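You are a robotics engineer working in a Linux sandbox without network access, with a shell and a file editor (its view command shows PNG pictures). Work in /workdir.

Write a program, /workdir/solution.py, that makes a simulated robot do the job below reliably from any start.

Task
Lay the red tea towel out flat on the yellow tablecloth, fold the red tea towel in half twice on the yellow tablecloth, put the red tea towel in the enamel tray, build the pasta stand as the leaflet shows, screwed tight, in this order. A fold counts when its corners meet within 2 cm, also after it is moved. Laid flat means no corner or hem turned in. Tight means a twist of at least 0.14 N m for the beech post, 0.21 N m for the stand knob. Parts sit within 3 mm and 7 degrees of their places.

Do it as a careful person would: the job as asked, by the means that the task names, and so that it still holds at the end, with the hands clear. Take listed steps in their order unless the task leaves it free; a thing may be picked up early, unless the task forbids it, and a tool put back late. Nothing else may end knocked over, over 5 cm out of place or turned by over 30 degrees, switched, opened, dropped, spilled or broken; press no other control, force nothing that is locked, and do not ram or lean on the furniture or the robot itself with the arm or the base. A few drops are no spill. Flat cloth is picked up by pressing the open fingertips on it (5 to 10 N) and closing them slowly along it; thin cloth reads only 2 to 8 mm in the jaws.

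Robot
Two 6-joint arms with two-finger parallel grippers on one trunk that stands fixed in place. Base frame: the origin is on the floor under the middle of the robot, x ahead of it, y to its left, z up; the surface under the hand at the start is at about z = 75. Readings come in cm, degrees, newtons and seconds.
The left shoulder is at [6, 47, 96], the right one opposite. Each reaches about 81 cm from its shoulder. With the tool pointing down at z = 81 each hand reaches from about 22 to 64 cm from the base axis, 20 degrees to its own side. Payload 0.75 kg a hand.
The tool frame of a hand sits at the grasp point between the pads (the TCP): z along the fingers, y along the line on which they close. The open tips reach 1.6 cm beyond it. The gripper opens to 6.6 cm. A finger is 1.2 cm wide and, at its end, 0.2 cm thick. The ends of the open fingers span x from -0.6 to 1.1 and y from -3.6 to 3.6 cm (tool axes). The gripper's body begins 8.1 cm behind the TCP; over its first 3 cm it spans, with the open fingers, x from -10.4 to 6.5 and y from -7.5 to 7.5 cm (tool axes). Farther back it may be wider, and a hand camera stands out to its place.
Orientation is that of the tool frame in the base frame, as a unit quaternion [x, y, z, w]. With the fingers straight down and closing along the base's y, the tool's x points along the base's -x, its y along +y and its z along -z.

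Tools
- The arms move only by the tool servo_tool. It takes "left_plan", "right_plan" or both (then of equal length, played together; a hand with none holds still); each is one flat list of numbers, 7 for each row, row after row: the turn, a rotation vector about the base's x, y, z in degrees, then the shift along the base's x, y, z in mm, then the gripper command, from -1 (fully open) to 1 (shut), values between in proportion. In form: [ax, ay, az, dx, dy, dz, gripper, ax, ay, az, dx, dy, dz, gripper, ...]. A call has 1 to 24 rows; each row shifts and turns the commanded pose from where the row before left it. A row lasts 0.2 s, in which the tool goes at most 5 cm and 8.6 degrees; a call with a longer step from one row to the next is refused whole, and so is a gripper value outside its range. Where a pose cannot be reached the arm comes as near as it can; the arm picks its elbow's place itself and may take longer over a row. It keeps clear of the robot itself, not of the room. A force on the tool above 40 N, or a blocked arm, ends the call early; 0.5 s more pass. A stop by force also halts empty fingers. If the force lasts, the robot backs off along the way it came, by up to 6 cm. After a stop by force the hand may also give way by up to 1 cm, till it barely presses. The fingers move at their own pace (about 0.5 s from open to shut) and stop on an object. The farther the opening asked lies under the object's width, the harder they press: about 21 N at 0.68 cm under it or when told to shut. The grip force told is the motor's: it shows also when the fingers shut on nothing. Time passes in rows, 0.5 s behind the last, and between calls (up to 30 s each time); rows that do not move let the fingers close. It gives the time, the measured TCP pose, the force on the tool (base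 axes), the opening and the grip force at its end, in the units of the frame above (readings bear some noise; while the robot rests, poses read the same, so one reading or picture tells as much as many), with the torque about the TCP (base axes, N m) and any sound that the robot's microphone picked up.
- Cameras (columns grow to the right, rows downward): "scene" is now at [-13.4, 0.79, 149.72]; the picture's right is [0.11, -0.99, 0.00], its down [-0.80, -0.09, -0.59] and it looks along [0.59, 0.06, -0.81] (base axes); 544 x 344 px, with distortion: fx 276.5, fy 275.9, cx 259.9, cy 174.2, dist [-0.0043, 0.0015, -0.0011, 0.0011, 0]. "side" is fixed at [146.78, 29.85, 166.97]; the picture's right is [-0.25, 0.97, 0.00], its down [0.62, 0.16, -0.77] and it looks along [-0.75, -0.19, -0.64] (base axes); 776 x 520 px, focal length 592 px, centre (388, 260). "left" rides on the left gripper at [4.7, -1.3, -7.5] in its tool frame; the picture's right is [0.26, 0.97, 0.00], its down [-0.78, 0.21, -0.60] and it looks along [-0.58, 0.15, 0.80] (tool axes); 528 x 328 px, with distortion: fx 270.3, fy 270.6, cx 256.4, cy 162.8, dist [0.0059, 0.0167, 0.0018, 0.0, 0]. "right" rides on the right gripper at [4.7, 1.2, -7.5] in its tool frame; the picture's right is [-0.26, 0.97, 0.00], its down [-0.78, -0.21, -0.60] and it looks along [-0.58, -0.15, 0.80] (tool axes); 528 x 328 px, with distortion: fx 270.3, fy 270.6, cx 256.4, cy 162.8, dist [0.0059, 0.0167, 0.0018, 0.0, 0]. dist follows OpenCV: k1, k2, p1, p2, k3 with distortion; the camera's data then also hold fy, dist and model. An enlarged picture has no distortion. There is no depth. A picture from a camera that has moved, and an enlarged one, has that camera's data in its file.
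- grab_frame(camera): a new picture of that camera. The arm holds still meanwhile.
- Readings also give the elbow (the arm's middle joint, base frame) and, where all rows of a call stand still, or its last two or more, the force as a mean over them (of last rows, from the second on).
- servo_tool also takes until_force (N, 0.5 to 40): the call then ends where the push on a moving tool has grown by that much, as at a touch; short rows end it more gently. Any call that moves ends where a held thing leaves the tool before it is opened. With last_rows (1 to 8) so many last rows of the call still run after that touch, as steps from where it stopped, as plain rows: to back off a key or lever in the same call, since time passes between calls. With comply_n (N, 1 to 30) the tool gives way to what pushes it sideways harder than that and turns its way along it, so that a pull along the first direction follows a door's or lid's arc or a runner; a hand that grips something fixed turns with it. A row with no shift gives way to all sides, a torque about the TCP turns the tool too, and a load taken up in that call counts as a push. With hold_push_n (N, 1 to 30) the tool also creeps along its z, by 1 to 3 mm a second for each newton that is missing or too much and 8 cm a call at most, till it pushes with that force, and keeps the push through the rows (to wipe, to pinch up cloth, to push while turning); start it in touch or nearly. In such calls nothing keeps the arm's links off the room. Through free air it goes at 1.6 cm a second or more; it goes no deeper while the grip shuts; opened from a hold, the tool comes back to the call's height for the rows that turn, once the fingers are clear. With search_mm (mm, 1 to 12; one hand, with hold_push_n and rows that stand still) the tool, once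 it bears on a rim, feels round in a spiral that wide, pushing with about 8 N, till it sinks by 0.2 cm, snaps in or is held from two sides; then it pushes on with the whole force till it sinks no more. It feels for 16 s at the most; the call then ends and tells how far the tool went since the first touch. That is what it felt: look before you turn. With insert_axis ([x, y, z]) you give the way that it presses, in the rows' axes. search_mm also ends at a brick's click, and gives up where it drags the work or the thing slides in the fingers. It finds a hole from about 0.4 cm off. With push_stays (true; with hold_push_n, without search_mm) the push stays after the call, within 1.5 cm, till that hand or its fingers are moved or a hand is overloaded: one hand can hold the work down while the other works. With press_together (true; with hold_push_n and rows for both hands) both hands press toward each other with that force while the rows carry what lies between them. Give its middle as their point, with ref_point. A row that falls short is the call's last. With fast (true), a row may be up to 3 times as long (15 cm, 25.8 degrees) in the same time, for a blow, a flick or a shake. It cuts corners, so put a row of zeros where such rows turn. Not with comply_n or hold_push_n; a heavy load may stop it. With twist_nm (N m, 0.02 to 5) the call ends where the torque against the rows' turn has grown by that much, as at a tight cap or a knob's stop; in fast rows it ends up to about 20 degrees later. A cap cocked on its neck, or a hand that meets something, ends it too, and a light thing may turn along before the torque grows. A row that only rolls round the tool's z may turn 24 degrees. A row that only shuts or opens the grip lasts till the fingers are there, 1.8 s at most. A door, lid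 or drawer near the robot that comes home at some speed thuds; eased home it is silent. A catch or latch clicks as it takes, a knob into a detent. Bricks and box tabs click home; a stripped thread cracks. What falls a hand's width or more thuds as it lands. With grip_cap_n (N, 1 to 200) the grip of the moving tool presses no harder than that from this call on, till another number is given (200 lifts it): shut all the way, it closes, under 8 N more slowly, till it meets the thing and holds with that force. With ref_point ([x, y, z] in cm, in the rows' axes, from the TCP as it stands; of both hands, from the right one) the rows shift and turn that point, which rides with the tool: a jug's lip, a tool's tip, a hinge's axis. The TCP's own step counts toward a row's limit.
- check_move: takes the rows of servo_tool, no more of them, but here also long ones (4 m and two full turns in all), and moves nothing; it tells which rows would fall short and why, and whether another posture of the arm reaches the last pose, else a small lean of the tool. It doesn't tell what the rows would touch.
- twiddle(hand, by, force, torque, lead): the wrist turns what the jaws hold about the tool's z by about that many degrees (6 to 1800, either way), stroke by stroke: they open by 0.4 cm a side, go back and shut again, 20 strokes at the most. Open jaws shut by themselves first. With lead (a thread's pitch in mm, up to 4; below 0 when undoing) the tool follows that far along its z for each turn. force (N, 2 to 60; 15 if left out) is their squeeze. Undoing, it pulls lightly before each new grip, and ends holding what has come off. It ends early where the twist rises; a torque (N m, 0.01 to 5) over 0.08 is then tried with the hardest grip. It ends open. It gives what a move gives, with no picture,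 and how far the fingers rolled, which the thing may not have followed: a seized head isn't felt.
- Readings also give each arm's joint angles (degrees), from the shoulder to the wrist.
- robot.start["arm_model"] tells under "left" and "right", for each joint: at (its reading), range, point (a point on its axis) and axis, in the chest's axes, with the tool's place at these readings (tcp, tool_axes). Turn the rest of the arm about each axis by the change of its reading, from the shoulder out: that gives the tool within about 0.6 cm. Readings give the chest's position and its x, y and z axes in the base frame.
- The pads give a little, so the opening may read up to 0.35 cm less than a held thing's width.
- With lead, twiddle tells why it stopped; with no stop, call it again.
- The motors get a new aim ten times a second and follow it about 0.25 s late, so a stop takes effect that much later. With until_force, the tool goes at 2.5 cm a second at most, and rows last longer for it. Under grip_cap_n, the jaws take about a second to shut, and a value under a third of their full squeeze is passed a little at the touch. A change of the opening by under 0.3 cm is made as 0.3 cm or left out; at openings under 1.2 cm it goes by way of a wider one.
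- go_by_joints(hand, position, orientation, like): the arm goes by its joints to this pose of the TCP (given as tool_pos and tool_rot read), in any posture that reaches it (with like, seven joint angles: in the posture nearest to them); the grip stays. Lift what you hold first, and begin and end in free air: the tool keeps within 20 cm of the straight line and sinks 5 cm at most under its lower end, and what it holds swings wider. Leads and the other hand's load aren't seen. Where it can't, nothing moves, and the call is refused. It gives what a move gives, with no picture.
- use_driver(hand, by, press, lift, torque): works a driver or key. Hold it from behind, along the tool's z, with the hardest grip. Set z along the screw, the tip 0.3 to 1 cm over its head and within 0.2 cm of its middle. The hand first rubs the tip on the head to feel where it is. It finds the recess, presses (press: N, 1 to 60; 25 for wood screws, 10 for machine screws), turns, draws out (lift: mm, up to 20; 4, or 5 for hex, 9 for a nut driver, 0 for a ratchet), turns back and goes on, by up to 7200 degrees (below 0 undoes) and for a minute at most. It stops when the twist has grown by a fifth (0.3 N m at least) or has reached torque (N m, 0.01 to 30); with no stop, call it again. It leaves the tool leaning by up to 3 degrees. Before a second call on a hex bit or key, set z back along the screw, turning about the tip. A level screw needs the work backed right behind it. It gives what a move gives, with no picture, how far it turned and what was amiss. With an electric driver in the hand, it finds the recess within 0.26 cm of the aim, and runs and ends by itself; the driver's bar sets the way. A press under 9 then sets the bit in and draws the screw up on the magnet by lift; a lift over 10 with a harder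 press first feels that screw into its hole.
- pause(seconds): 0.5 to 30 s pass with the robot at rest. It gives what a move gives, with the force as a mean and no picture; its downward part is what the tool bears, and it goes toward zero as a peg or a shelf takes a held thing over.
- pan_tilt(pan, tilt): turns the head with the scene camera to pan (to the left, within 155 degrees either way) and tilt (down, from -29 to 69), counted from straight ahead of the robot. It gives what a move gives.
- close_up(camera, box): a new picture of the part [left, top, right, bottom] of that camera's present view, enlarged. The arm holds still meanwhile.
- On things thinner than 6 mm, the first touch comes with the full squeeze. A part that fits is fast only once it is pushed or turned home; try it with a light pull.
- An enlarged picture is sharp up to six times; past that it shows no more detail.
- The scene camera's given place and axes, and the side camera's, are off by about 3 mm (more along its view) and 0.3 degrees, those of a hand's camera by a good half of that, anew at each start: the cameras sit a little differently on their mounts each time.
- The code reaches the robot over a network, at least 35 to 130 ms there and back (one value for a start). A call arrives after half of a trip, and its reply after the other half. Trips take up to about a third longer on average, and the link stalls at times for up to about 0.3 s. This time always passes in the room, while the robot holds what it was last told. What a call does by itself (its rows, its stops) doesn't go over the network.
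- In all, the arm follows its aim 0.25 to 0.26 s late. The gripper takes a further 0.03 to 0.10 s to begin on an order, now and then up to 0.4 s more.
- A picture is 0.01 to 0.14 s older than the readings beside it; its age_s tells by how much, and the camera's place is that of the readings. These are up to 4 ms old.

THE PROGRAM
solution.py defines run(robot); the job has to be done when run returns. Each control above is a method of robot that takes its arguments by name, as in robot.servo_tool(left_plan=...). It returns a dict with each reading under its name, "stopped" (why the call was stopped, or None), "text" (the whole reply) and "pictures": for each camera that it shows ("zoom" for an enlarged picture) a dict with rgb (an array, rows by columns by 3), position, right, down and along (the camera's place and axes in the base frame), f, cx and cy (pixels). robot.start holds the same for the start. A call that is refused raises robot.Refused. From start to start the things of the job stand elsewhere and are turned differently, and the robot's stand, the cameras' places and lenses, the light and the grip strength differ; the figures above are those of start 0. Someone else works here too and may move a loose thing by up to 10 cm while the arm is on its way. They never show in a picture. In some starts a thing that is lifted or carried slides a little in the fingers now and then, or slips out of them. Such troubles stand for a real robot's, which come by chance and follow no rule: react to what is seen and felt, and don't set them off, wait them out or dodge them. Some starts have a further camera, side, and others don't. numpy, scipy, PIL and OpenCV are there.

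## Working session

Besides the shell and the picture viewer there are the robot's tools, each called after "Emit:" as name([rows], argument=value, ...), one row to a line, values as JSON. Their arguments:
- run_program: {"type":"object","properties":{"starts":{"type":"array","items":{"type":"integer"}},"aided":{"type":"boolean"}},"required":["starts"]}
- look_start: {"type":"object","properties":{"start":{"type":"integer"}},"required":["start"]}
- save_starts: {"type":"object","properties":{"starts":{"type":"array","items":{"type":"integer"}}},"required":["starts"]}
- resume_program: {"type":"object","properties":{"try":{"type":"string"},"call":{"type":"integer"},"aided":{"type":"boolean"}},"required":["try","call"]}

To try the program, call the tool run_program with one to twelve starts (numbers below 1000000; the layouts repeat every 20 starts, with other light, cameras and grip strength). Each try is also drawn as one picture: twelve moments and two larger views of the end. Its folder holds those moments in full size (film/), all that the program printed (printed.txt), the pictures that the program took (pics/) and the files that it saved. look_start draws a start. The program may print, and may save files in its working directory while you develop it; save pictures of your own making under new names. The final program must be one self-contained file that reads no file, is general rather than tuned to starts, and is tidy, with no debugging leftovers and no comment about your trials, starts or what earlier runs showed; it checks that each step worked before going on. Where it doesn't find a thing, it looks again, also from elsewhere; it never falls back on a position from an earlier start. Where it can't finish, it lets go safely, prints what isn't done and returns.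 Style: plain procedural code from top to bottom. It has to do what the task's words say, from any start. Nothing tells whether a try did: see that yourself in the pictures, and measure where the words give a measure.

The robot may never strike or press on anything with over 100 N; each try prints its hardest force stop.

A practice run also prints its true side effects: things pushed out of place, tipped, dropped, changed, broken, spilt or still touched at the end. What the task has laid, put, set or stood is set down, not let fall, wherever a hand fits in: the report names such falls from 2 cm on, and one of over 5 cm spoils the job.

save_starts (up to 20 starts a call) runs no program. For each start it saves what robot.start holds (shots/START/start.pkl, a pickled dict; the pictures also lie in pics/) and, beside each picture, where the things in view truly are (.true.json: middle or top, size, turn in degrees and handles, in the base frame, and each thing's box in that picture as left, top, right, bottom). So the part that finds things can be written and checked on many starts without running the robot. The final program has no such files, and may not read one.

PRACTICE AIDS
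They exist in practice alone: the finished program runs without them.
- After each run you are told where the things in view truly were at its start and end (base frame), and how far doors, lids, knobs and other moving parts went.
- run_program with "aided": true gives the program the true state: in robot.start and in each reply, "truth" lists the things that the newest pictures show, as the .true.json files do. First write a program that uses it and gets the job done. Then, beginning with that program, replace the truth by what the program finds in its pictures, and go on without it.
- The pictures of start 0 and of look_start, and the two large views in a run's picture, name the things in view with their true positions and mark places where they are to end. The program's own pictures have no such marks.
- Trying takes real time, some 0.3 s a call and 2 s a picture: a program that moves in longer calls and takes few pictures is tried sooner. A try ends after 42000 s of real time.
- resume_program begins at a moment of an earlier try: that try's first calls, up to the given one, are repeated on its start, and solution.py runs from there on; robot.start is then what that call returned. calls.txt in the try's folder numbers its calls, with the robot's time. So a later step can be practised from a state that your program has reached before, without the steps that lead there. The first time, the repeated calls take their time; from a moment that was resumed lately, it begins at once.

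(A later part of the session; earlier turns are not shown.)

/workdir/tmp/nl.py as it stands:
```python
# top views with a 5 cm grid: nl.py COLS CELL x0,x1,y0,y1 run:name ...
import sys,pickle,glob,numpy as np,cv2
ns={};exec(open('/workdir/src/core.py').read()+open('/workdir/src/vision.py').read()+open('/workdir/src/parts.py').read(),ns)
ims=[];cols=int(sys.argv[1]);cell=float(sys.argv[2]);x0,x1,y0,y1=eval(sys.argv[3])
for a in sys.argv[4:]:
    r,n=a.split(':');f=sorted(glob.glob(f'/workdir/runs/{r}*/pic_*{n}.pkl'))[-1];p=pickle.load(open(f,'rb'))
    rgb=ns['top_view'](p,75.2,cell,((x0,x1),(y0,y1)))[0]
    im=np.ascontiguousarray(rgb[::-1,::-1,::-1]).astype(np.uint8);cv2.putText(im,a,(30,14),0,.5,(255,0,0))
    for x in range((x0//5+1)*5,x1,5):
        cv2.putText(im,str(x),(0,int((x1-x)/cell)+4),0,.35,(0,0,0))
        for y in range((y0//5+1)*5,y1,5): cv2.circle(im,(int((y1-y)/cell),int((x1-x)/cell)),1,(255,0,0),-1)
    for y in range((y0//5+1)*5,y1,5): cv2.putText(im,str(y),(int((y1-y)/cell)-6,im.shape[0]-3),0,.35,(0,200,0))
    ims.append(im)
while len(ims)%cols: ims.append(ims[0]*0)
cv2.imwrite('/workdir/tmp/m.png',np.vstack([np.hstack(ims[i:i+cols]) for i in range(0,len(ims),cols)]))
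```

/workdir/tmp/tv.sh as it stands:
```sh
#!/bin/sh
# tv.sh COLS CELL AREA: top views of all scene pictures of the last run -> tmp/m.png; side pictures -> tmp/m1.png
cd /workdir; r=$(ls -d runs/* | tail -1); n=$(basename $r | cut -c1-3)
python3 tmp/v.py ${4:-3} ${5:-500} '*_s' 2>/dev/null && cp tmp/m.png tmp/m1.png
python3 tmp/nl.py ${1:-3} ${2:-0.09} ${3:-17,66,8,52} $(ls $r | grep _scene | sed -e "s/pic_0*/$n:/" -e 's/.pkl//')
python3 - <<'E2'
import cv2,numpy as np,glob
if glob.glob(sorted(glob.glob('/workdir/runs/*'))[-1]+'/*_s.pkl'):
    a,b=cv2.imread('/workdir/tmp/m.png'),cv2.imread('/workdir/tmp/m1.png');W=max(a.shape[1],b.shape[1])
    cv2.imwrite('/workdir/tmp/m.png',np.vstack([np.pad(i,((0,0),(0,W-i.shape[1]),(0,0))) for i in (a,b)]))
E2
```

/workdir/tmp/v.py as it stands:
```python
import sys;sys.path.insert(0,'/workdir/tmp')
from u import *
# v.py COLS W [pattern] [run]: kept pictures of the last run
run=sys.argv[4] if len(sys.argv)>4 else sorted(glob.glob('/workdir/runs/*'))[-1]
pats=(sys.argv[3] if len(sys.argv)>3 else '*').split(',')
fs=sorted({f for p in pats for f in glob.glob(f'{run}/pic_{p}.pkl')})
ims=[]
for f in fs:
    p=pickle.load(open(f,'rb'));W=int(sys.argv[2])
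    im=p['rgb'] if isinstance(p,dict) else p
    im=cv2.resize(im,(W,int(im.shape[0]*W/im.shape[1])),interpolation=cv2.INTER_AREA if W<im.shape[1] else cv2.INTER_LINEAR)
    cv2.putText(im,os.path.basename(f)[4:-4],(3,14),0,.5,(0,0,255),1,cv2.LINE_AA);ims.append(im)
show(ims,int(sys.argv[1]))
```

```bash
cd /workdir && cat src/core.py && cat src/e24.py src/x.py src/dev.py && cat build.py mk.sh lg.sh
```

```text
import cv2
import numpy as np
from scipy import fft
from scipy.optimize import least_squares
from scipy.spatial import ConvexHull
from scipy.spatial.transform import Rotation

# Lengths are in cm and angles in degrees, in the base frame as the scene camera sees it.
HANDS = ("left", "right")
JOINTS = [0, 1, 3, 4, 5, 6]
UP = np.array([0.0, 0.0, 1.0])
ORIGIN = np.zeros(3)
LEVEL = np.eye(3)
TABLE = 75.0
OPEN = 6.6
TIP = 1.6
REACH = 59.5  # from the shoulder to the wrist
PLAY = np.array([0.13, 1.05, 0.36, 0.1, 0.14, 0.12])  # how far each joint trails its aim by friction
SAG = np.array([0, 1.0, 0, 0, 0, 0])  # how far each joint hangs under its aim
STIFFNESS = np.array([3.0, 10.0, 10.0, 0.7, 2.0, 0.7])  # of the joints, in N cm per square degree

S = {}  # what is known of the robot and the things


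class Failed(Exception):
    """A step could not be done."""


def need(done, what):
    if not done:
        raise Failed(what)


def attempt(step, *args, tries=3):
    """Does a step, and begins it again if it fails."""
    for _ in range(tries - 1):
        try:
            return step(*args)
        except Failed as problem:
            print(f"Trying again: {problem}.")
            log('AGAIN', problem)
    return step(*args)


# ---------------------------------------------------------------- geometry

def vec(*a):
    return np.array(a, float)


def unit(v):
    v = np.asarray(v, float)
    return v / (np.linalg.norm(v, axis=-1, keepdims=True) + 1e-12)


def norm(v):
    return float(np.linalg.norm(v))


def rot(v):
    """Rotation matrix of a rotation vector."""
    return cv2.Rodrigues(np.radians(np.asarray(v, float)))[0]


def rotvec(R):
    return Rotation.from_matrix(R).as_rotvec(degrees=True)


def turn_onto(a, b):
    """The smallest rotation that takes the direction a to b."""
    normal = np.cross(unit(a), unit(b))
    return rot(unit(normal) * angle(a, b))


def angle(a, b):
    return float(np.degrees(np.arccos(np.clip(unit(a) @ unit(b), -1, 1))))


def heading(yaw):
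    return vec(np.cos(np.radians(yaw)), np.sin(np.radians(yaw)), 0)


def bearing(v):
    return float(np.degrees(np.arctan2(v[1], v[0])))


def wrap(a, period=360):
    return (a + period / 2) % period - period / 2


def at_height(p, z):
    return vec(p[0], p[1], z)


def apart(a, b):
    """Level distance."""
    return float(np.hypot(a[0] - b[0], a[1] - b[1]))


def tool(yaw, lean=0.0):
    """Fingers down, the hand camera looking toward yaw, the fingers leaning that way by lean."""
    return rot(yaw * UP) @ rot((0, -lean, 0)) @ np.diag([-1.0, 1.0, -1.0])


# ---------------------------------------------------------------- arm model

def forward(hand, q):
    """Tool position, tool axes and Jacobian at the joint angles q, as the motors tell them."""
    m = S["model"][hand]
    R, t = LEVEL, ORIGIN
    axes, points = [], []
    for a, c, d in zip(m["axis"], m["point"], q - m["at"]):
        axes.append(R @ a)
        points.append(R @ c + t)
        turn = rot(a * d)
        R, t = R @ turn, t + R @ (c - turn @ c)
    p, axes = R @ m["tcp"] + t, np.array(axes)
    return p, R @ m["axes"], np.vstack([np.radians(np.cross(axes, p - np.array(points))).T, axes.T])


def actual(hand, q, errors=None):
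    """The same for the real arm: errors holds its joint offsets, its base's shift and tilt, and its sag."""
    e = S["errors"][hand] if errors is None else errors
    upper, fore, wrist = np.sin(np.radians([q[1] + 11, q[1] + q[2], q[1] + q[2] + q[4]]))
    p, R, J = forward(hand, q + e[:6] + vec(0, e[11] * (upper + fore - 1.4) / 2, e[12] * (fore - 1), 0, e[13] * wrist, 0))
    tilt = rot((e[9], e[10], 0))
    return tilt @ (p - shoulder(hand)) + shoulder(hand) + e[6:9], tilt @ R, J


def shoulder(hand):
    return S["model"][hand]["point"][1]


def inverse(hand, p, R, q, model=actual, stiff=0.3):
    """Joint angles near q for a tool pose, and whether they reach it."""
    low, high = S["model"][hand]["range"].T
    weight = vec(1, 1, 1, stiff, stiff, stiff)
    q = np.array(q, float)
    for _ in range(40):
        p0, R0, J = model(hand, q)
        e = np.r_[p - p0, rotvec(R @ R0.T)] * weight
        if norm(e) < 0.002:
            break
        J = J * weight[:, None]
        step = np.linalg.solve(J.T @ J + 1e-4 * np.eye(6), J.T @ e)
        q = np.clip(q + step * min(1, 20 / (abs(step).max() + 1e-9)), low + 3, high - 3)
    return q, norm(e) < 0.05


def posture(hand, p, R):
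    """Joint angles with the elbow up and the wrist bent down for a tool pose, or None."""
    m = S["model"][hand]
    way = bearing(p - 20 * R[:, 2] - shoulder(hand))
    base = m["at"][0] + wrap(way - bearing(m["point"][4] - shoulder(hand))) * np.sign(m["axis"][0][2])
    seeds = [vec(base, 25, 70, 0, 70, roll) for roll in range(-150, 151, 30)]
    q, reached = inverse(hand, p, R, min(seeds, key=lambda s: norm(rotvec(forward(hand, s)[1] @ R.T))))
    return q if reached and q[2] > 18 and q[4] > 12 and abs(q[3]) < 110 else None


def setup(robot):
    start = robot.start
    S.clear()
    S.update(robot=robot, model={}, errors={}, mount={}, lens={}, q={}, slack={}, grip={}, opening={}, force={}, sights={}, held={},
             built=[], filled=[], strays=set())
    origin, axes = vec(*start["chest position"]), np.array(start["chest axes"], float).T
    for hand in HANDS:
        m = start["arm_model"][hand]
        S["model"][hand] = dict(
            at=vec(*m["at"])[JOINTS], range=np.array(m["range"])[JOINTS],
            point=np.array(m["point"])[JOINTS] @ axes.T + origin, axis=unit(np.array(m["axis"])[JOINTS] @ axes.T),
            tcp=axes @ m["tcp"] + origin, axes=Rotation.from_matrix(axes @ np.array(m["tool_axes"]).T).as_matrix())
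        S["errors"][hand], S["slack"][hand], S["sights"][hand] = np.zeros(14), np.zeros(6), []
        S["grip"][hand] = start[hand + "_opening"]
    note(start)
    S["aim"] = {hand: forward(hand, S["q"][hand])[1] for hand in HANDS}


def note(reply):
    """Keeps the readings of a reply; the joint angles are sharpened by the finer tool readings."""
    for hand in HANDS:
        if hand + "_tool_pos" in reply:
            q = vec(*reply[hand + "_joint angles"])[JOINTS]
            p, R, J = forward(hand, q)
            e = np.r_[reply[hand + "_tool_pos"] - p, rotvec(Rotation.from_quat(reply[hand + "_tool_rot"]).as_matrix() @ R.T)]
            weight = vec(5, 5, 5, 1, 1, 1)
            J = J * weight[:, None]
            S["q"][hand] = q + np.linalg.solve(J.T @ J + np.eye(6), J.T @ (e * weight))
            S["opening"][hand] = reply[hand + "_opening"]
            S["force"][hand] = vec(*reply.get(hand + "_mean force", reply[hand + "_contact_force"]))
            S["reply"] = reply
    return reply


def track(reply, args):
    """Follows how the tools are told to stand; a stop sets the aim of both arms to where they are."""
    for hand in HANDS:
        for turn in np.reshape(args.get(hand + "_plan", []), (-1, 7))[:, :3]:
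            S["aim"][hand] = rot(turn) @ S["aim"][hand]
        if reply.get("stopped"):
            S["aim"][hand], S["slack"][hand] = forward(hand, S["q"][hand])[1], np.zeros(6)
    return reply


def call(name, **args):
    return track(note(getattr(S["robot"], name)(**args)), args)


def pose(hand):
    return actual(hand, S["q"][hand])[:2]


# ---------------------------------------------------------------- moving

def row(a, b, opening, share=1.0):
    """A row of servo_tool that goes that share of the way from the aim a to the aim b."""
    turn, shift = rotvec(b[1] @ a[1].T), 10 * (b[0] - a[0])
    return [float(v) for v in (*turn * share, *shift * share, np.clip(1 - 2 * opening / OPEN, -1, 1))]


def still(openings):
    """Rows in which only the fingers move."""
    return sum((row((ORIGIN, LEVEL), (ORIGIN, LEVEL), opening) for opening in openings), [])


def follow(ways, openings=None, rest=1, free=True, **options):
    """Takes the arms along ways, {hand: [joint angles, ...]}, in step, leading each joint by its friction.

    With free false, what an arm falls short of its way is remembered as the push that it keeps up.
    """
    S["grip"].update(openings or {})
    targets, runs, plans, size = {}, {}, {hand: [] for hand in ways}, 3 if options.get("fast") else 1
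    for hand, way in ways.items():
        q, slack, run = S["q"][hand], S["slack"][hand], np.zeros(6)
        targets[hand] = [q + slack]
        for k, step in enumerate(way):
            slack = np.clip(np.clip(slack, -PLAY, PLAY) + PLAY * (step - q) / 0.03, -PLAY, PLAY)
            targets[hand] += [q + slack] * (k == 0) + [step + slack]
            q, run = step, run * (run * (step - q) >= 0) + step - q
        runs[hand] = run
    aims = {hand: [forward(hand, q) for q in qs] for hand, qs in targets.items()}
    if all(abs(qs[1] - qs[0]).max() < 0.5 for qs in targets.values()):
        aims = {hand: poses[:1] + poses[2:] for hand, poses in aims.items()}
    for k in range(1, min(map(len, aims.values()))):
        whole = [row(poses[k - 1], poses[k], 0) for poses in aims.values()]
        n = int(max(max(norm(r[:3]) / 8.4, norm(r[3:6]) / 49) for r in whole) / size) + 1
        for hand, poses in aims.items():
            plans[hand] += row(poses[k - 1], poses[k], S["grip"][hand], 1 / n) * n
    plans = {hand + "_plan": rows + still([S["grip"][hand]] * rest) for hand, rows in plans.items()}
    for first in range(0, min(map(len, plans.values())), 24 * 7):
        reply = call("servo_tool", **{name: rows[first:first + 24 * 7] for name, rows in plans.items()}, **options)
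        if reply["stopped"]:
            break
    for hand, run in runs.items():
        slack = targets[hand][-1] - S["q"][hand]
        followed = (abs(run) > 0.7) | ((S["q"][hand] - ways[hand][-1] + run) * np.sign(run) > 0.1) & (abs(run) > 0.03)
        if not reply["stopped"]:
            S["slack"][hand] = np.where(followed, PLAY * np.sign(run), np.clip(slack, -PLAY, PLAY)) if free else slack
    return reply


def lines(paths, step=3.0):
    """Joint angles along straight lines from where the tools are through their poses, {hand: [(p, R), ...]}, in step."""
    paths = {hand: [pose(hand), *poses] for hand, poses in paths.items()}
    ways = {hand: [S["q"][hand]] for hand in paths}
    for leg in range(1, min(map(len, paths.values()))):
        legs = {hand: (*path[leg - 1], path[leg][0] - path[leg - 1][0], rotvec(path[leg][1] @ path[leg - 1][1].T)) for hand, path in paths.items()}
        n = int(max(max(norm(by) / step, norm(turn) / min(max(7.5, 1.6 * step), 4 * step)) for _, _, by, turn in legs.values())) + 1
        for hand, (p, R, by, turn) in legs.items():
            for k in range(1, n + 1):
                q, reached = inverse(hand, p + by * k / n, rot(turn * k / n) @ R, ways[hand][-1])
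                if not reached and norm(actual(hand, q)[0] - p - by * k / n) > 0.7:
                    raise Failed(f"the {hand} arm does not reach {np.round(p + by).tolist()}")
                ways[hand].append(q)
    return {hand: way[1:] for hand, way in ways.items()}


def carry(paths, step=2.5, least=0.08, **options):
    """Takes what the hands hold along their paths, and tells whether they still hold it."""
    ways = lines(paths, step)
    for _ in range(4):
        stopped = follow(ways, **options)["stopped"]
        if not stopped or min(S["opening"][hand] for hand in ways) < least:
            break
        done = int(np.argmin(sum(np.linalg.norm(np.array(way) - S["q"][hand], axis=1) for hand, way in ways.items())))
        ways = {hand: way[min(done + 1, len(way) - 1):] for hand, way in ways.items()}
    return min(S["opening"][hand] for hand in ways) >= least


def straight(hand, poses, step=3.0):
    return lines({hand: poses}, step)[hand]


def move(hand, p, R=None, step=3.0, opening=None, **options):
    R = pose(hand)[1] if R is None else R
    return follow({hand: straight(hand, [(np.array(p, float), R)], step)}, None if opening is None else {hand: opening}, **options)


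def shift(hand, by, **options):
    return move(hand, pose(hand)[0] + by, **options)


def drawn_in(hand, p, R):
    """The point p, drawn level toward the shoulder as far as it takes to reach it."""
    arm = p - 20 * R[:, 2] - shoulder(hand)
    room = np.sqrt(REACH ** 2 - arm[2] ** 2)
    return p - at_height(arm, 0) * max(0, 1 - room / apart(arm, ORIGIN))


def column(hand, q, height, step):
    """Joint angles that take the tool straight up from where it is at q to height."""
    p, R, _ = actual(hand, q)
    way = [q]
    for z in np.linspace(p[2], height, int(max(height - p[2], 0) / step + 0.9) + 1)[1:]:
        way.append(inverse(hand, drawn_in(hand, at_height(p, z), R), R, way[-1])[0])
    return way


def route(hand, p, R, height, step):
    """Joint angles that take the tool up to height, across by the joints, and down to the pose."""
    goal = posture(hand, np.array(p, float), R)
    if goal is None:
        raise Failed(f"the {hand} arm does not reach {np.round(p).tolist()}")
    way, down = column(hand, S["q"][hand], height, step), column(hand, goal, height, step)[::-1]
    q0, a, b = way[-1], actual(hand, way[-1])[0], actual(hand, down[0])[0]
    n = int(max(1.2 * norm(b - a) / step, abs(down[0] - q0).max() / (2 * step))) + 1
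    for k in range(1, n + 1):
        q = q0 + (down[0] - q0) * k / n
        here, axes, _ = actual(hand, q)
        way.append(inverse(hand, at_height(here, max(here[2], a[2] + (b[2] - a[2]) * k / n)), axes, q)[0])
    return way[1:] + down[1:]


def together(ways, openings=None, **options):
    """Follows ways of unequal length."""
    n = max(map(len, ways.values()))
    return follow({hand: way + way[-1:] * (n - len(way)) for hand, way in ways.items()}, openings, **options)


def travel(goals, height=0.0, step=4.5, opening=None, **options):
    """Takes the tools through free air, at height or above, to their poses, {hand: (p, R)}."""
    openings = None if opening is None else dict.fromkeys(goals, opening)
    reply = together({hand: route(hand, p, R, height, step) for hand, (p, R) in goals.items()}, openings, **options)
    need(not reply["stopped"], "an arm was stopped on its way")


def rise(hands, height, step=4.0, **options):
    return together({hand: column(hand, S["q"][hand], height, step) for hand in hands}, **options)


def settle(hand, p, R, within=0.06, point=ORIGIN, tries=6, along=ORIGIN):
    """Brings the tool, and most exactly its point (tool axes), to the pose against the joints' friction; errors along matter less."""
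    scale = LEVEL - 0.75 * np.outer(along, along)
    for _ in range(tries):
        here, axes, J = actual(hand, S["q"][hand])
        off, turned = p + R @ point - here - axes @ point, rotvec(R @ axes.T)
        if norm(scale @ off) < within and norm(turned) < 0.6 + 3 * within:
            return True
        if norm(off) > 0.8 or norm(turned) > 2:
            move(hand, p, R, step=0.8)
            continue
        J = np.vstack([scale @ (J[:3] + np.radians(np.cross(J[3:].T, axes @ point)).T), 0.06 * J[3:]])
        wanted, best = np.r_[scale @ off, 0.06 * turned], None
        for choice in range(1, 64):
            used = np.array([choice >> j & 1 for j in range(6)], bool)
            step = np.zeros(6)
            step[used] = np.linalg.lstsq(J[:, used], wanted, rcond=None)[0]
            doubt = 0.04 + np.maximum(0.14 - abs(step), 0) + 0.08 * abs(np.sign(step) * PLAY - S["slack"][hand])
            cost = norm(J @ step - wanted) ** 2 + norm(doubt * used * np.linalg.norm(J, axis=0)) ** 2
            if best is None or cost < best[0]:
                best = cost, step
        follow({hand: [S["q"][hand] + best[1]]})
    return False


def reach(goals, within=0.4, step=3.0, **options):
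    """Moves straight to the poses, {hand: (p, R)}, and moves on if the soft joints leave a tool short of its pose."""
    for _ in range(3):
        reply = follow(lines({hand: [goal] for hand, goal in goals.items()}, step), **options)
        goals = {hand: goal for hand, goal in goals.items() if norm(pose(hand)[0] - goal[0]) > within}
        if reply["stopped"] or not goals:
            break
    return reply


def pushed(hand, way):
    """Notes that the joints are loaded by a push of the tool along way."""
    torque = actual(hand, S["q"][hand])[2][:3].T @ unit(way)
    S["slack"][hand] = PLAY * np.clip(torque / 0.1, -1, 1)


def bias(hand, push):
    """Takes the lead out of the joints and sets their aims so that the tool pushes with that force where it is."""
    q = S["q"][hand]
    aim = q + actual(hand, q)[2][:3].T @ push / STIFFNESS
    rows = row(forward(hand, q + S["slack"][hand]), forward(hand, aim), S["grip"][hand])
    if not call("servo_tool", **{hand + "_plan": rows})["stopped"]:
        S["slack"][hand] = aim - S["q"][hand]


def grip(hand, opening, **options):
    """Moves only the fingers, and returns the opening that they reach."""
    S["grip"][hand] = opening
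    call("servo_tool", **{hand + "_plan": still([opening] * 2)}, **options)
    return S["opening"][hand]

def run(robot):
    again(robot, 47)
    fold(see_towel()[1], TOWEL[0], 1); sz('let', vec(30, 28, 75), 18)
    draw_up(TOWEL[0] / 2)
    see_towel(); errs('fold1', ((0, 1), (3, 2))); checkpoint('fold1'); sz('fold1', vec(36, 28, 75), 18)
OFF = vec(0.4, 0.25, 0)
def tc():
    t = truth('tea towel'); c = np.array(t['own_corners'])[[1, 2, 3, 0]] + OFF
    return c
def tw(name, seen=None, side=False):
    if side: sv(name)
    try:
        t = truth('tea towel'); c = tc()
        log(name, *[' '.join(f'{v:.1f}' for v in p) + ' |' for p in c], 'open', t['lies_open'], 'top', t['top_z'], '' if seen is None else 'seen ' + ' '.join('-' if p is None else '(%.1f %.1f)' % tuple((p[0] if isinstance(p, tuple) else p)[:2]) for p in seen))
    except Exception as e: log(name, 'no truth', seen)
def errs(name, pairs=((0, 1), (3, 2), (0, 3), (1, 2), (0, 2), (1, 3))):
    t = tc(); log('   ERR', name, *[f"{a}{b}:{np.linalg.norm(t[a] - t[b]):.1f}({(t[a] - t[b])[0]:.1f},{(t[a] - t[b])[1]:.1f})" for a, b in pairs])
def sv(name):
    if not S.get('noside'):
        try: dump(f"pic_{S['calls']+1:04d}_{name}_s", call('close_up', camera='side', box=[330, 130, 690, 371])['pictures']['zoom']['rgb'])
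        except Exception as e: log(e)
def hs(name=''):
    log('   ', name, *[f"{h} {tips(h).round(1)} t{np.degrees(pose(h)[1][2, 1]):.2f} o{S['opening'][h]} F{S['force'][h].round(1)}" for h in S.get('hs', HANDS)])
def fresh(robot):
    old = pickle.loads(zlib.decompress(base64.b64decode(STATE)))
    setup(robot); mount_cameras(robot.start)
    for k in ('errors', 'mount', 'parts'): S[k] = old[k]
    follow(lines({'left': [(shoulder('left') + vec(27, 12, 3), tool(20))], 'right': [(shoulder('right') + vec(22, 33, 3), tool(50))]}, 4.5)); point_head(8, 50)
def again(robot, calls):
    # resume at any call: calibration from the stored state, readings from robot.start
    resume(robot); note(robot.start); S['calls'] = calls
    for h in HANDS:
        S['slack'][h] = np.zeros(6); S['grip'][h] = 0 if S['opening'][h] < 1.5 else S['opening'][h]
def tp(name):
    if name == 'rod':
        h = truth('hub'); rods = [o for o in S['truth'] if 'rod' in o['name'] and o['centre'][2] > 80]
        return h and log('   rods', *[f"{bearing(vec(*o['centre']) - h['centre']):.0f}:{ROD + FACE - apart(o['centre'], h['centre']):.2f}/{o['tilt']}" for o in rods])
    for o in S['truth']:
        if name in o['name']: log('   true', o['name'], np.array(o['centre']) + OFF, {k: v for k, v in o.items() if k not in ('name', 'centre', 'size', 'box')})
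def sz(name, p, r=15):
    try:
        c = prepared(call('grab_frame', camera='side')['pictures']['side']) if 'side' not in S['lens'] else S['lens']['side']
        S['lens']['side'] = c; u = project(c, p); w = max(r * c['f'] / norm(p - c['eye']), 44)
        dump(f"pic_{S['calls']+1:04d}_{name}_s", call('close_up', camera='side', box=[int(u[0] - 1.49 * w), int(u[1] - w), int(u[0] + 1.49 * w), int(u[1] + w)])['pictures']['zoom']['rgb'])
    except Exception as e: log(e)
def text(r): log('   |', ' '.join(l for l in r['text'].split('\n') if not any(k in l for k in ('_tool_', 'elbow', 'joint', 'chest', 'head pan', 'time_s', 'right_')))[:600])


import pickle, base64, zlib, traceback, time
np.set_printoptions(precision=2, suppress=True, linewidth=200)
T0 = time.time()
def log(*a):
    with open('log.txt', 'a') as f:
        print(f"[{S.get('reply', {}).get('time_s', 0):.0f}#{S.get('calls', 0)} {time.time()-T0:.0f}]", *[round(x, 2) if isinstance(x, float) else x for x in a], file=f)
def lean_copy(x):
    if isinstance(x, dict):
        return {k: lean_copy(v) for k, v in x.items() if k not in ('robot', 'pictures', 'truth') and not isinstance(k, tuple) and not (k == 'rgb' and 'eye' in x)}
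    if isinstance(x, list): return [lean_copy(v) for v in x]
    return x
def checkpoint(name):
    pickle.dump(lean_copy(S), open(f'cp_{name}.pkl', 'wb')); log('checkpoint', name)
def dump(name, x):
    pickle.dump(x, open(name + '.pkl', 'wb'))
def call(name, **args):
    r = track(note(getattr(S["robot"], name)(**args)), args)
    S['calls'] = S.get('calls', 0) + 1
    if 'truth' in r: S['truth'] = r['truth']
    if r.get('stopped'): log('  stopped:', name, str(r['stopped'])[:150])
    return r
def truth(name=None):
    t = S['truth']; t = t['things'] if isinstance(t, dict) else t
    return t if name is None else next((o for o in t if name in o['name']), None)
def resume(robot):
    if not STATE: return False
    S.clear(); S.update(pickle.loads(zlib.decompress(base64.b64decode(STATE)))); S['robot'] = robot
    S.setdefault('held', {}); S.setdefault('built', []); S.setdefault('filled', []); S.setdefault('strays', set()); S.setdefault('aim', {h: forward(h, S['q'][h] + S['slack'][h])[1] for h in HANDS})
    return True
def keep(name, pic):
    dump(f"pic_{S['calls']:04d}_{name}", {k: v for k, v in pic.items() if not isinstance(k, tuple)})
    return pic
_look = look
def look(camera, *a, **k):
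    return keep(camera, _look(camera, *a, **k))
_follow = follow
def follow(ways, *a, **k):
    before = {h: (S['q'][h].copy(), S['slack'][h].copy()) for h in ways}
    r = _follow(ways, *a, **k)
    with open('moves.pkl', 'ab') as f:
        pickle.dump((S['calls'], before, {h: np.array(w) for h, w in ways.items()}, {h: (S['q'][h], S['slack'][h], S['force'][h], r[h + '_moment']) for h in ways}, k), f)
    return r
def text2(r):
    for l in r['text'].split('\n'):
        if any(k in l.lower() for k in ('sound', 'click', 'crack', 'thud', 'heard')): log('   |', l[:200])
def begin(robot, hands=HANDS):
    if resume(robot): return
    setup(robot); mount_cameras(robot.start); survey()
    log({k: v[0] for k, v in S['parts'].items()})
    for hand in hands:
        r = calibrate(hand, VIEWS[hand]); log(hand, len(r) // 6, S['errors'][hand], float(np.sqrt((r ** 2).mean())))
        park(hand)
    checkpoint('cal')
import sys,zlib,base64,pickle
# build.py exp [checkpoint.pkl]
parts=['core','vision','parts','cloth','towel','stand','main']
import os
s=''.join(open(f'src/{p}.py').read() for p in parts if os.path.exists(f'src/{p}.py'))
if len(sys.argv)>1:
    st=''
    if len(sys.argv)>2:
        raw=open(sys.argv[2],'rb').read();st=base64.b64encode(zlib.compress(raw)).decode();print('call',pickle.loads(raw)['calls'])
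    s+=open('src/dev.py').read()+f'STATE={st!r}\n'+open(f'src/{sys.argv[1]}.py').read()
open('solution.py','w').write(s);compile(s,'solution.py','exec')
#!/bin/sh
# mk.sh EXP [cp]: x.py + exp
cat src/x.py src/$1.py > src/_e.py && python3 build.py _e ${2:-runs/011_start0/cp_cal.pkl}
#!/bin/sh
r=${3:-$(ls -d runs/* | tail -1)}; date +%H:%M; echo $r; sed -e 's/  */ /g' -e "s/'foot_top_z'/z/" -e "s/'yaw': //" -e "s/'tilt': /t/" -e 's/true [a-z]* /T/' -e 's/stopped: servo_tool stopped in/STOP/' -e 's/; the commanded.*//' -e 's/\[ /[/g' -e 's/ \]/]/g' -e 's/^\[\([0-9]*\)#\([0-9]*\) [0-9]*\]/\1#\2/' $r/log.txt | grep -v "${1:-zzzz}" | cut -c1-${2:-170}; grep -A12 Traceback $r/printed.txt | tail -5
```

Emit:
resume_program(try="055_start0", call=47, aided=true)

```text
start 0: the program ran to its end; ended at 141 s after 37 calls; force stops 0; side effects: towel tray was pushed out of place; picture: runs/061_start0/film.png
truly, at the start (base frame, cm): red tea towel middle [46.5, 27.4, 76.0], its own corners [[29.7, 34.5, 75.1], [28.4, 21.3, 75.1], [63.8, 21.8, 75.1], [61.5, 36.3, 75.1]], 51% lying open; yellow tablecloth top [58.6, 16.1, 75.0], turned -90.0 degrees; towel tray top [39.6, 48.6, 75.4], turned -75.0 degrees; marble foot middle [50.1, 3.1, 77.6], turned -90.0 degrees; walnut hub middle [34.6, 5.1, 77.0], turned -90.0 degrees; brass washer middle [49.1, -12.9, 76.9], turned -90.0 degrees; drying rod middle [36.1, -2.4, 77.1], turned -90.0 degrees; drying rod middle [36.1, -6.2, 77.1], turned -90.0 degrees; drying rod middle [36.1, -10.0, 77.1], turned -90.0 degrees; drying rod middle [36.1, -13.8, 77.1], turned -90.0 degrees; drying rod middle [36.1, -17.6, 77.1], turned -90.0 degrees; drying rod middle [36.1, -21.4, 77.1], turned -90.0 degrees;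 drying rod middle [36.1, -25.2, 77.1], turned -90.0 degrees; drying rod middle [36.1, -29.0, 77.1], turned -90.0 degrees; beech post middle [55.6, -17.8, 77.7], turned 0.0 degrees; stand knob middle [49.1, -20.9, 77.4], turned -90.0 degrees
truly, at the end (base frame, cm): red tea towel middle [34.1, 27.1, 75.3], its own corners [[25.7, 40.5, 76.0], [26.9, 13.6, 75.6], [23.8, 14.2, 75.1], [23.7, 40.9, 75.1]], 54% lying open; yellow tablecloth top [58.6, 16.1, 75.0], turned -90.0 degrees; towel tray top [39.7, 55.2, 75.4], turned -90.0 degrees; marble foot middle [50.1, 3.1, 77.6], turned -90.0 degrees; walnut hub middle [34.6, 5.1, 77.0], turned -90.0 degrees; brass washer middle [49.1, -12.9, 76.9], turned -90.0 degrees; drying rod middle [36.1, -2.4, 77.1], turned -90.0 degrees; drying rod middle [36.1, -6.2, 77.1], turned -90.0 degrees; drying rod middle [36.1, -10.0, 77.1], turned -90.0 degrees; drying rod middle [36.1, -13.8, 77.1], turned -90.0 degrees; drying rod middle [36.1, -17.6, 77.1], turned -90.0 degrees; drying rod middle [36.1, -21.4, 77.1], turned -90.0 degrees; drying rod middle [36.1, -25.2, 77.1], turned -90.0 degrees; drying rod middle [36.1, -29.0, 77.1], turned -90.0 degrees; beech post middle [55.6, -17.8, 77.7], turned 0.0 degrees; stand knob middle [49.1, -20.9, 77.4], turned -90.0 degrees
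```

```bash
cd /workdir && ./lg.sh 'exact\| bear' 220; tmp/tv.sh 5 0.13 17,66,8,46 4 370
```

```text
14:51
runs/061_start0
79#48 seen 27.2 14.8 75.2 | 65.1 17.2 75.1 | 62.5 44.9 75.1 | 24.9 42.2 75.6 | open 1.0 top 75.6 seen (27.6 15.0) (64.8 17.2) (62.0 44.8) (25.4 42.4)
92#54 pinched left [29.7 41.3 75.1] t0.23 o0.76 F[-5.7 -1.2 9.6] right [32.1 17.4 75.6] t-0.15 o0.25 F[-8.3 -10.6 8.5]
96#57 free 29.5 16.2 77.1 | 63.1 18.4 75.1 | 59.8 45.9 75.1 | 26.2 43.0 78.9 | open 0.93 top 78.9 seen (62.9 18.1) (59.6 46.0)
96#57 taken left [26.4 41.3 77.3] t0.49 o0.25 F[2.3 -0.3 0.9] right [29.4 17.4 77.3] t-12.23 o0.22 F[-1.1 -1.5 -3.1]
96#57 hang [33.75 33.88]
102#60 spread left [25.4 40.6 112.] t-0.55 o0.25 F[3.4 -6.3 3.2] right [25.1 15.4 111.7] t-12.12 o0.22 F[3.9 15.4 5.4]
102#60 hang left [25.4 40.6 112.] t-0.55 o0.25 F[3.4 -6.3 3.2] right [25.1 15.4 111.7] t-12.12 o0.22 F[3.9 15.4 5.4]
102#60 hang 25.2 14.3 111.1 | 25.6 16.8 76.9 | 28.3 41.5 78.4 | 25.5 42.4 113.5 | open 0.06 top 113.5 
102#60 checkpoint hang
106#62 dip left [19.9 40.3 101.9] t-0.06 o0.25 F[3.1 -5.8 3.4] right [19.9 15.1 101.5] t-6.52 o0.22 F[-2.3 -9.5 -4.1]
106#62 dip 19.9 14.1 101.2 | 20.0 16.1 66.6 | 22.2 41.8 68.2 | 19.9 42.0 103.4 | open 0.07 top 103.4 
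112#64 taut left [38.5 40.4 96.1] t-0.52 o0.25 F[-0.6 -0.7 -3.9] right [38.3 15.3 95.5] t-17.02 o0.22 F[-6.4 -9.2 -2.7]
112#64 taut 38.3 14.2 95.1 | 20.9 14.8 67.7 | 21.6 42.2 68.6 | 38.4 42.0 97.6 | open 0.48 top 97.6 
114#65 half left [36. 40.5 88.9] t0.14 o0.25 F[5.6 -2.9 -0.6] right [35.7 15.3 88.8] t-13.88 o0.22 F[0.5 1.7 1.1]
114#66 half 35.7 14.2 88.5 | 21.2 15.1 67.3 | 21.6 42.1 68.5 | 35.9 42.0 90.4 | open 0.44 top 90.4 
114#66 checkpoint half
120#69 over left [21.7 40.3 79.] t10.06 o0.25 F[1.3 -3.6 2.2] right [21.1 15. 78.3] t-4.48 o0.22 F[-3.9 -7.4 0.9]
120#71 over 21.1 13.8 78.3 | 20.9 14.9 67.3 | 21.6 42.1 68.5 | 21.9 41.9 80.8 | open 0.37 top 80.8 
127#76 seen 21.4 14.2 69.6 | 21.2 14.8 67.2 | 21.6 42.0 67.7 | 20.5 41.0 67.8 | open 0.37 top 77.0 seen (21.8 14.6) (33.6 14.6) (33.6 42.4) (21.8 41.2)
136#80 stroked left [42.7 27.5 75.1] t-0.24 o0.0 F[-8. 2.6 6.4] right [25.8 -11.8 93.3] t0.02 o4.97 F[3. 5. -0.5]
141#83 seen 27.3 13.8 75.6 | 24.2 14.4 75.1 | 24.1 41.1 75.1 | 26.1 40.8 76.0 | open 0.54 top 77.6 seen (24.4 14.6) (45.0 14.2) (43.6 42.0) (24.2 40.8)
141#83 ERR fold1 01:3.2(3.1,-0.6) 32:2.2(2.0,-0.4)
141#83 checkpoint fold1
```

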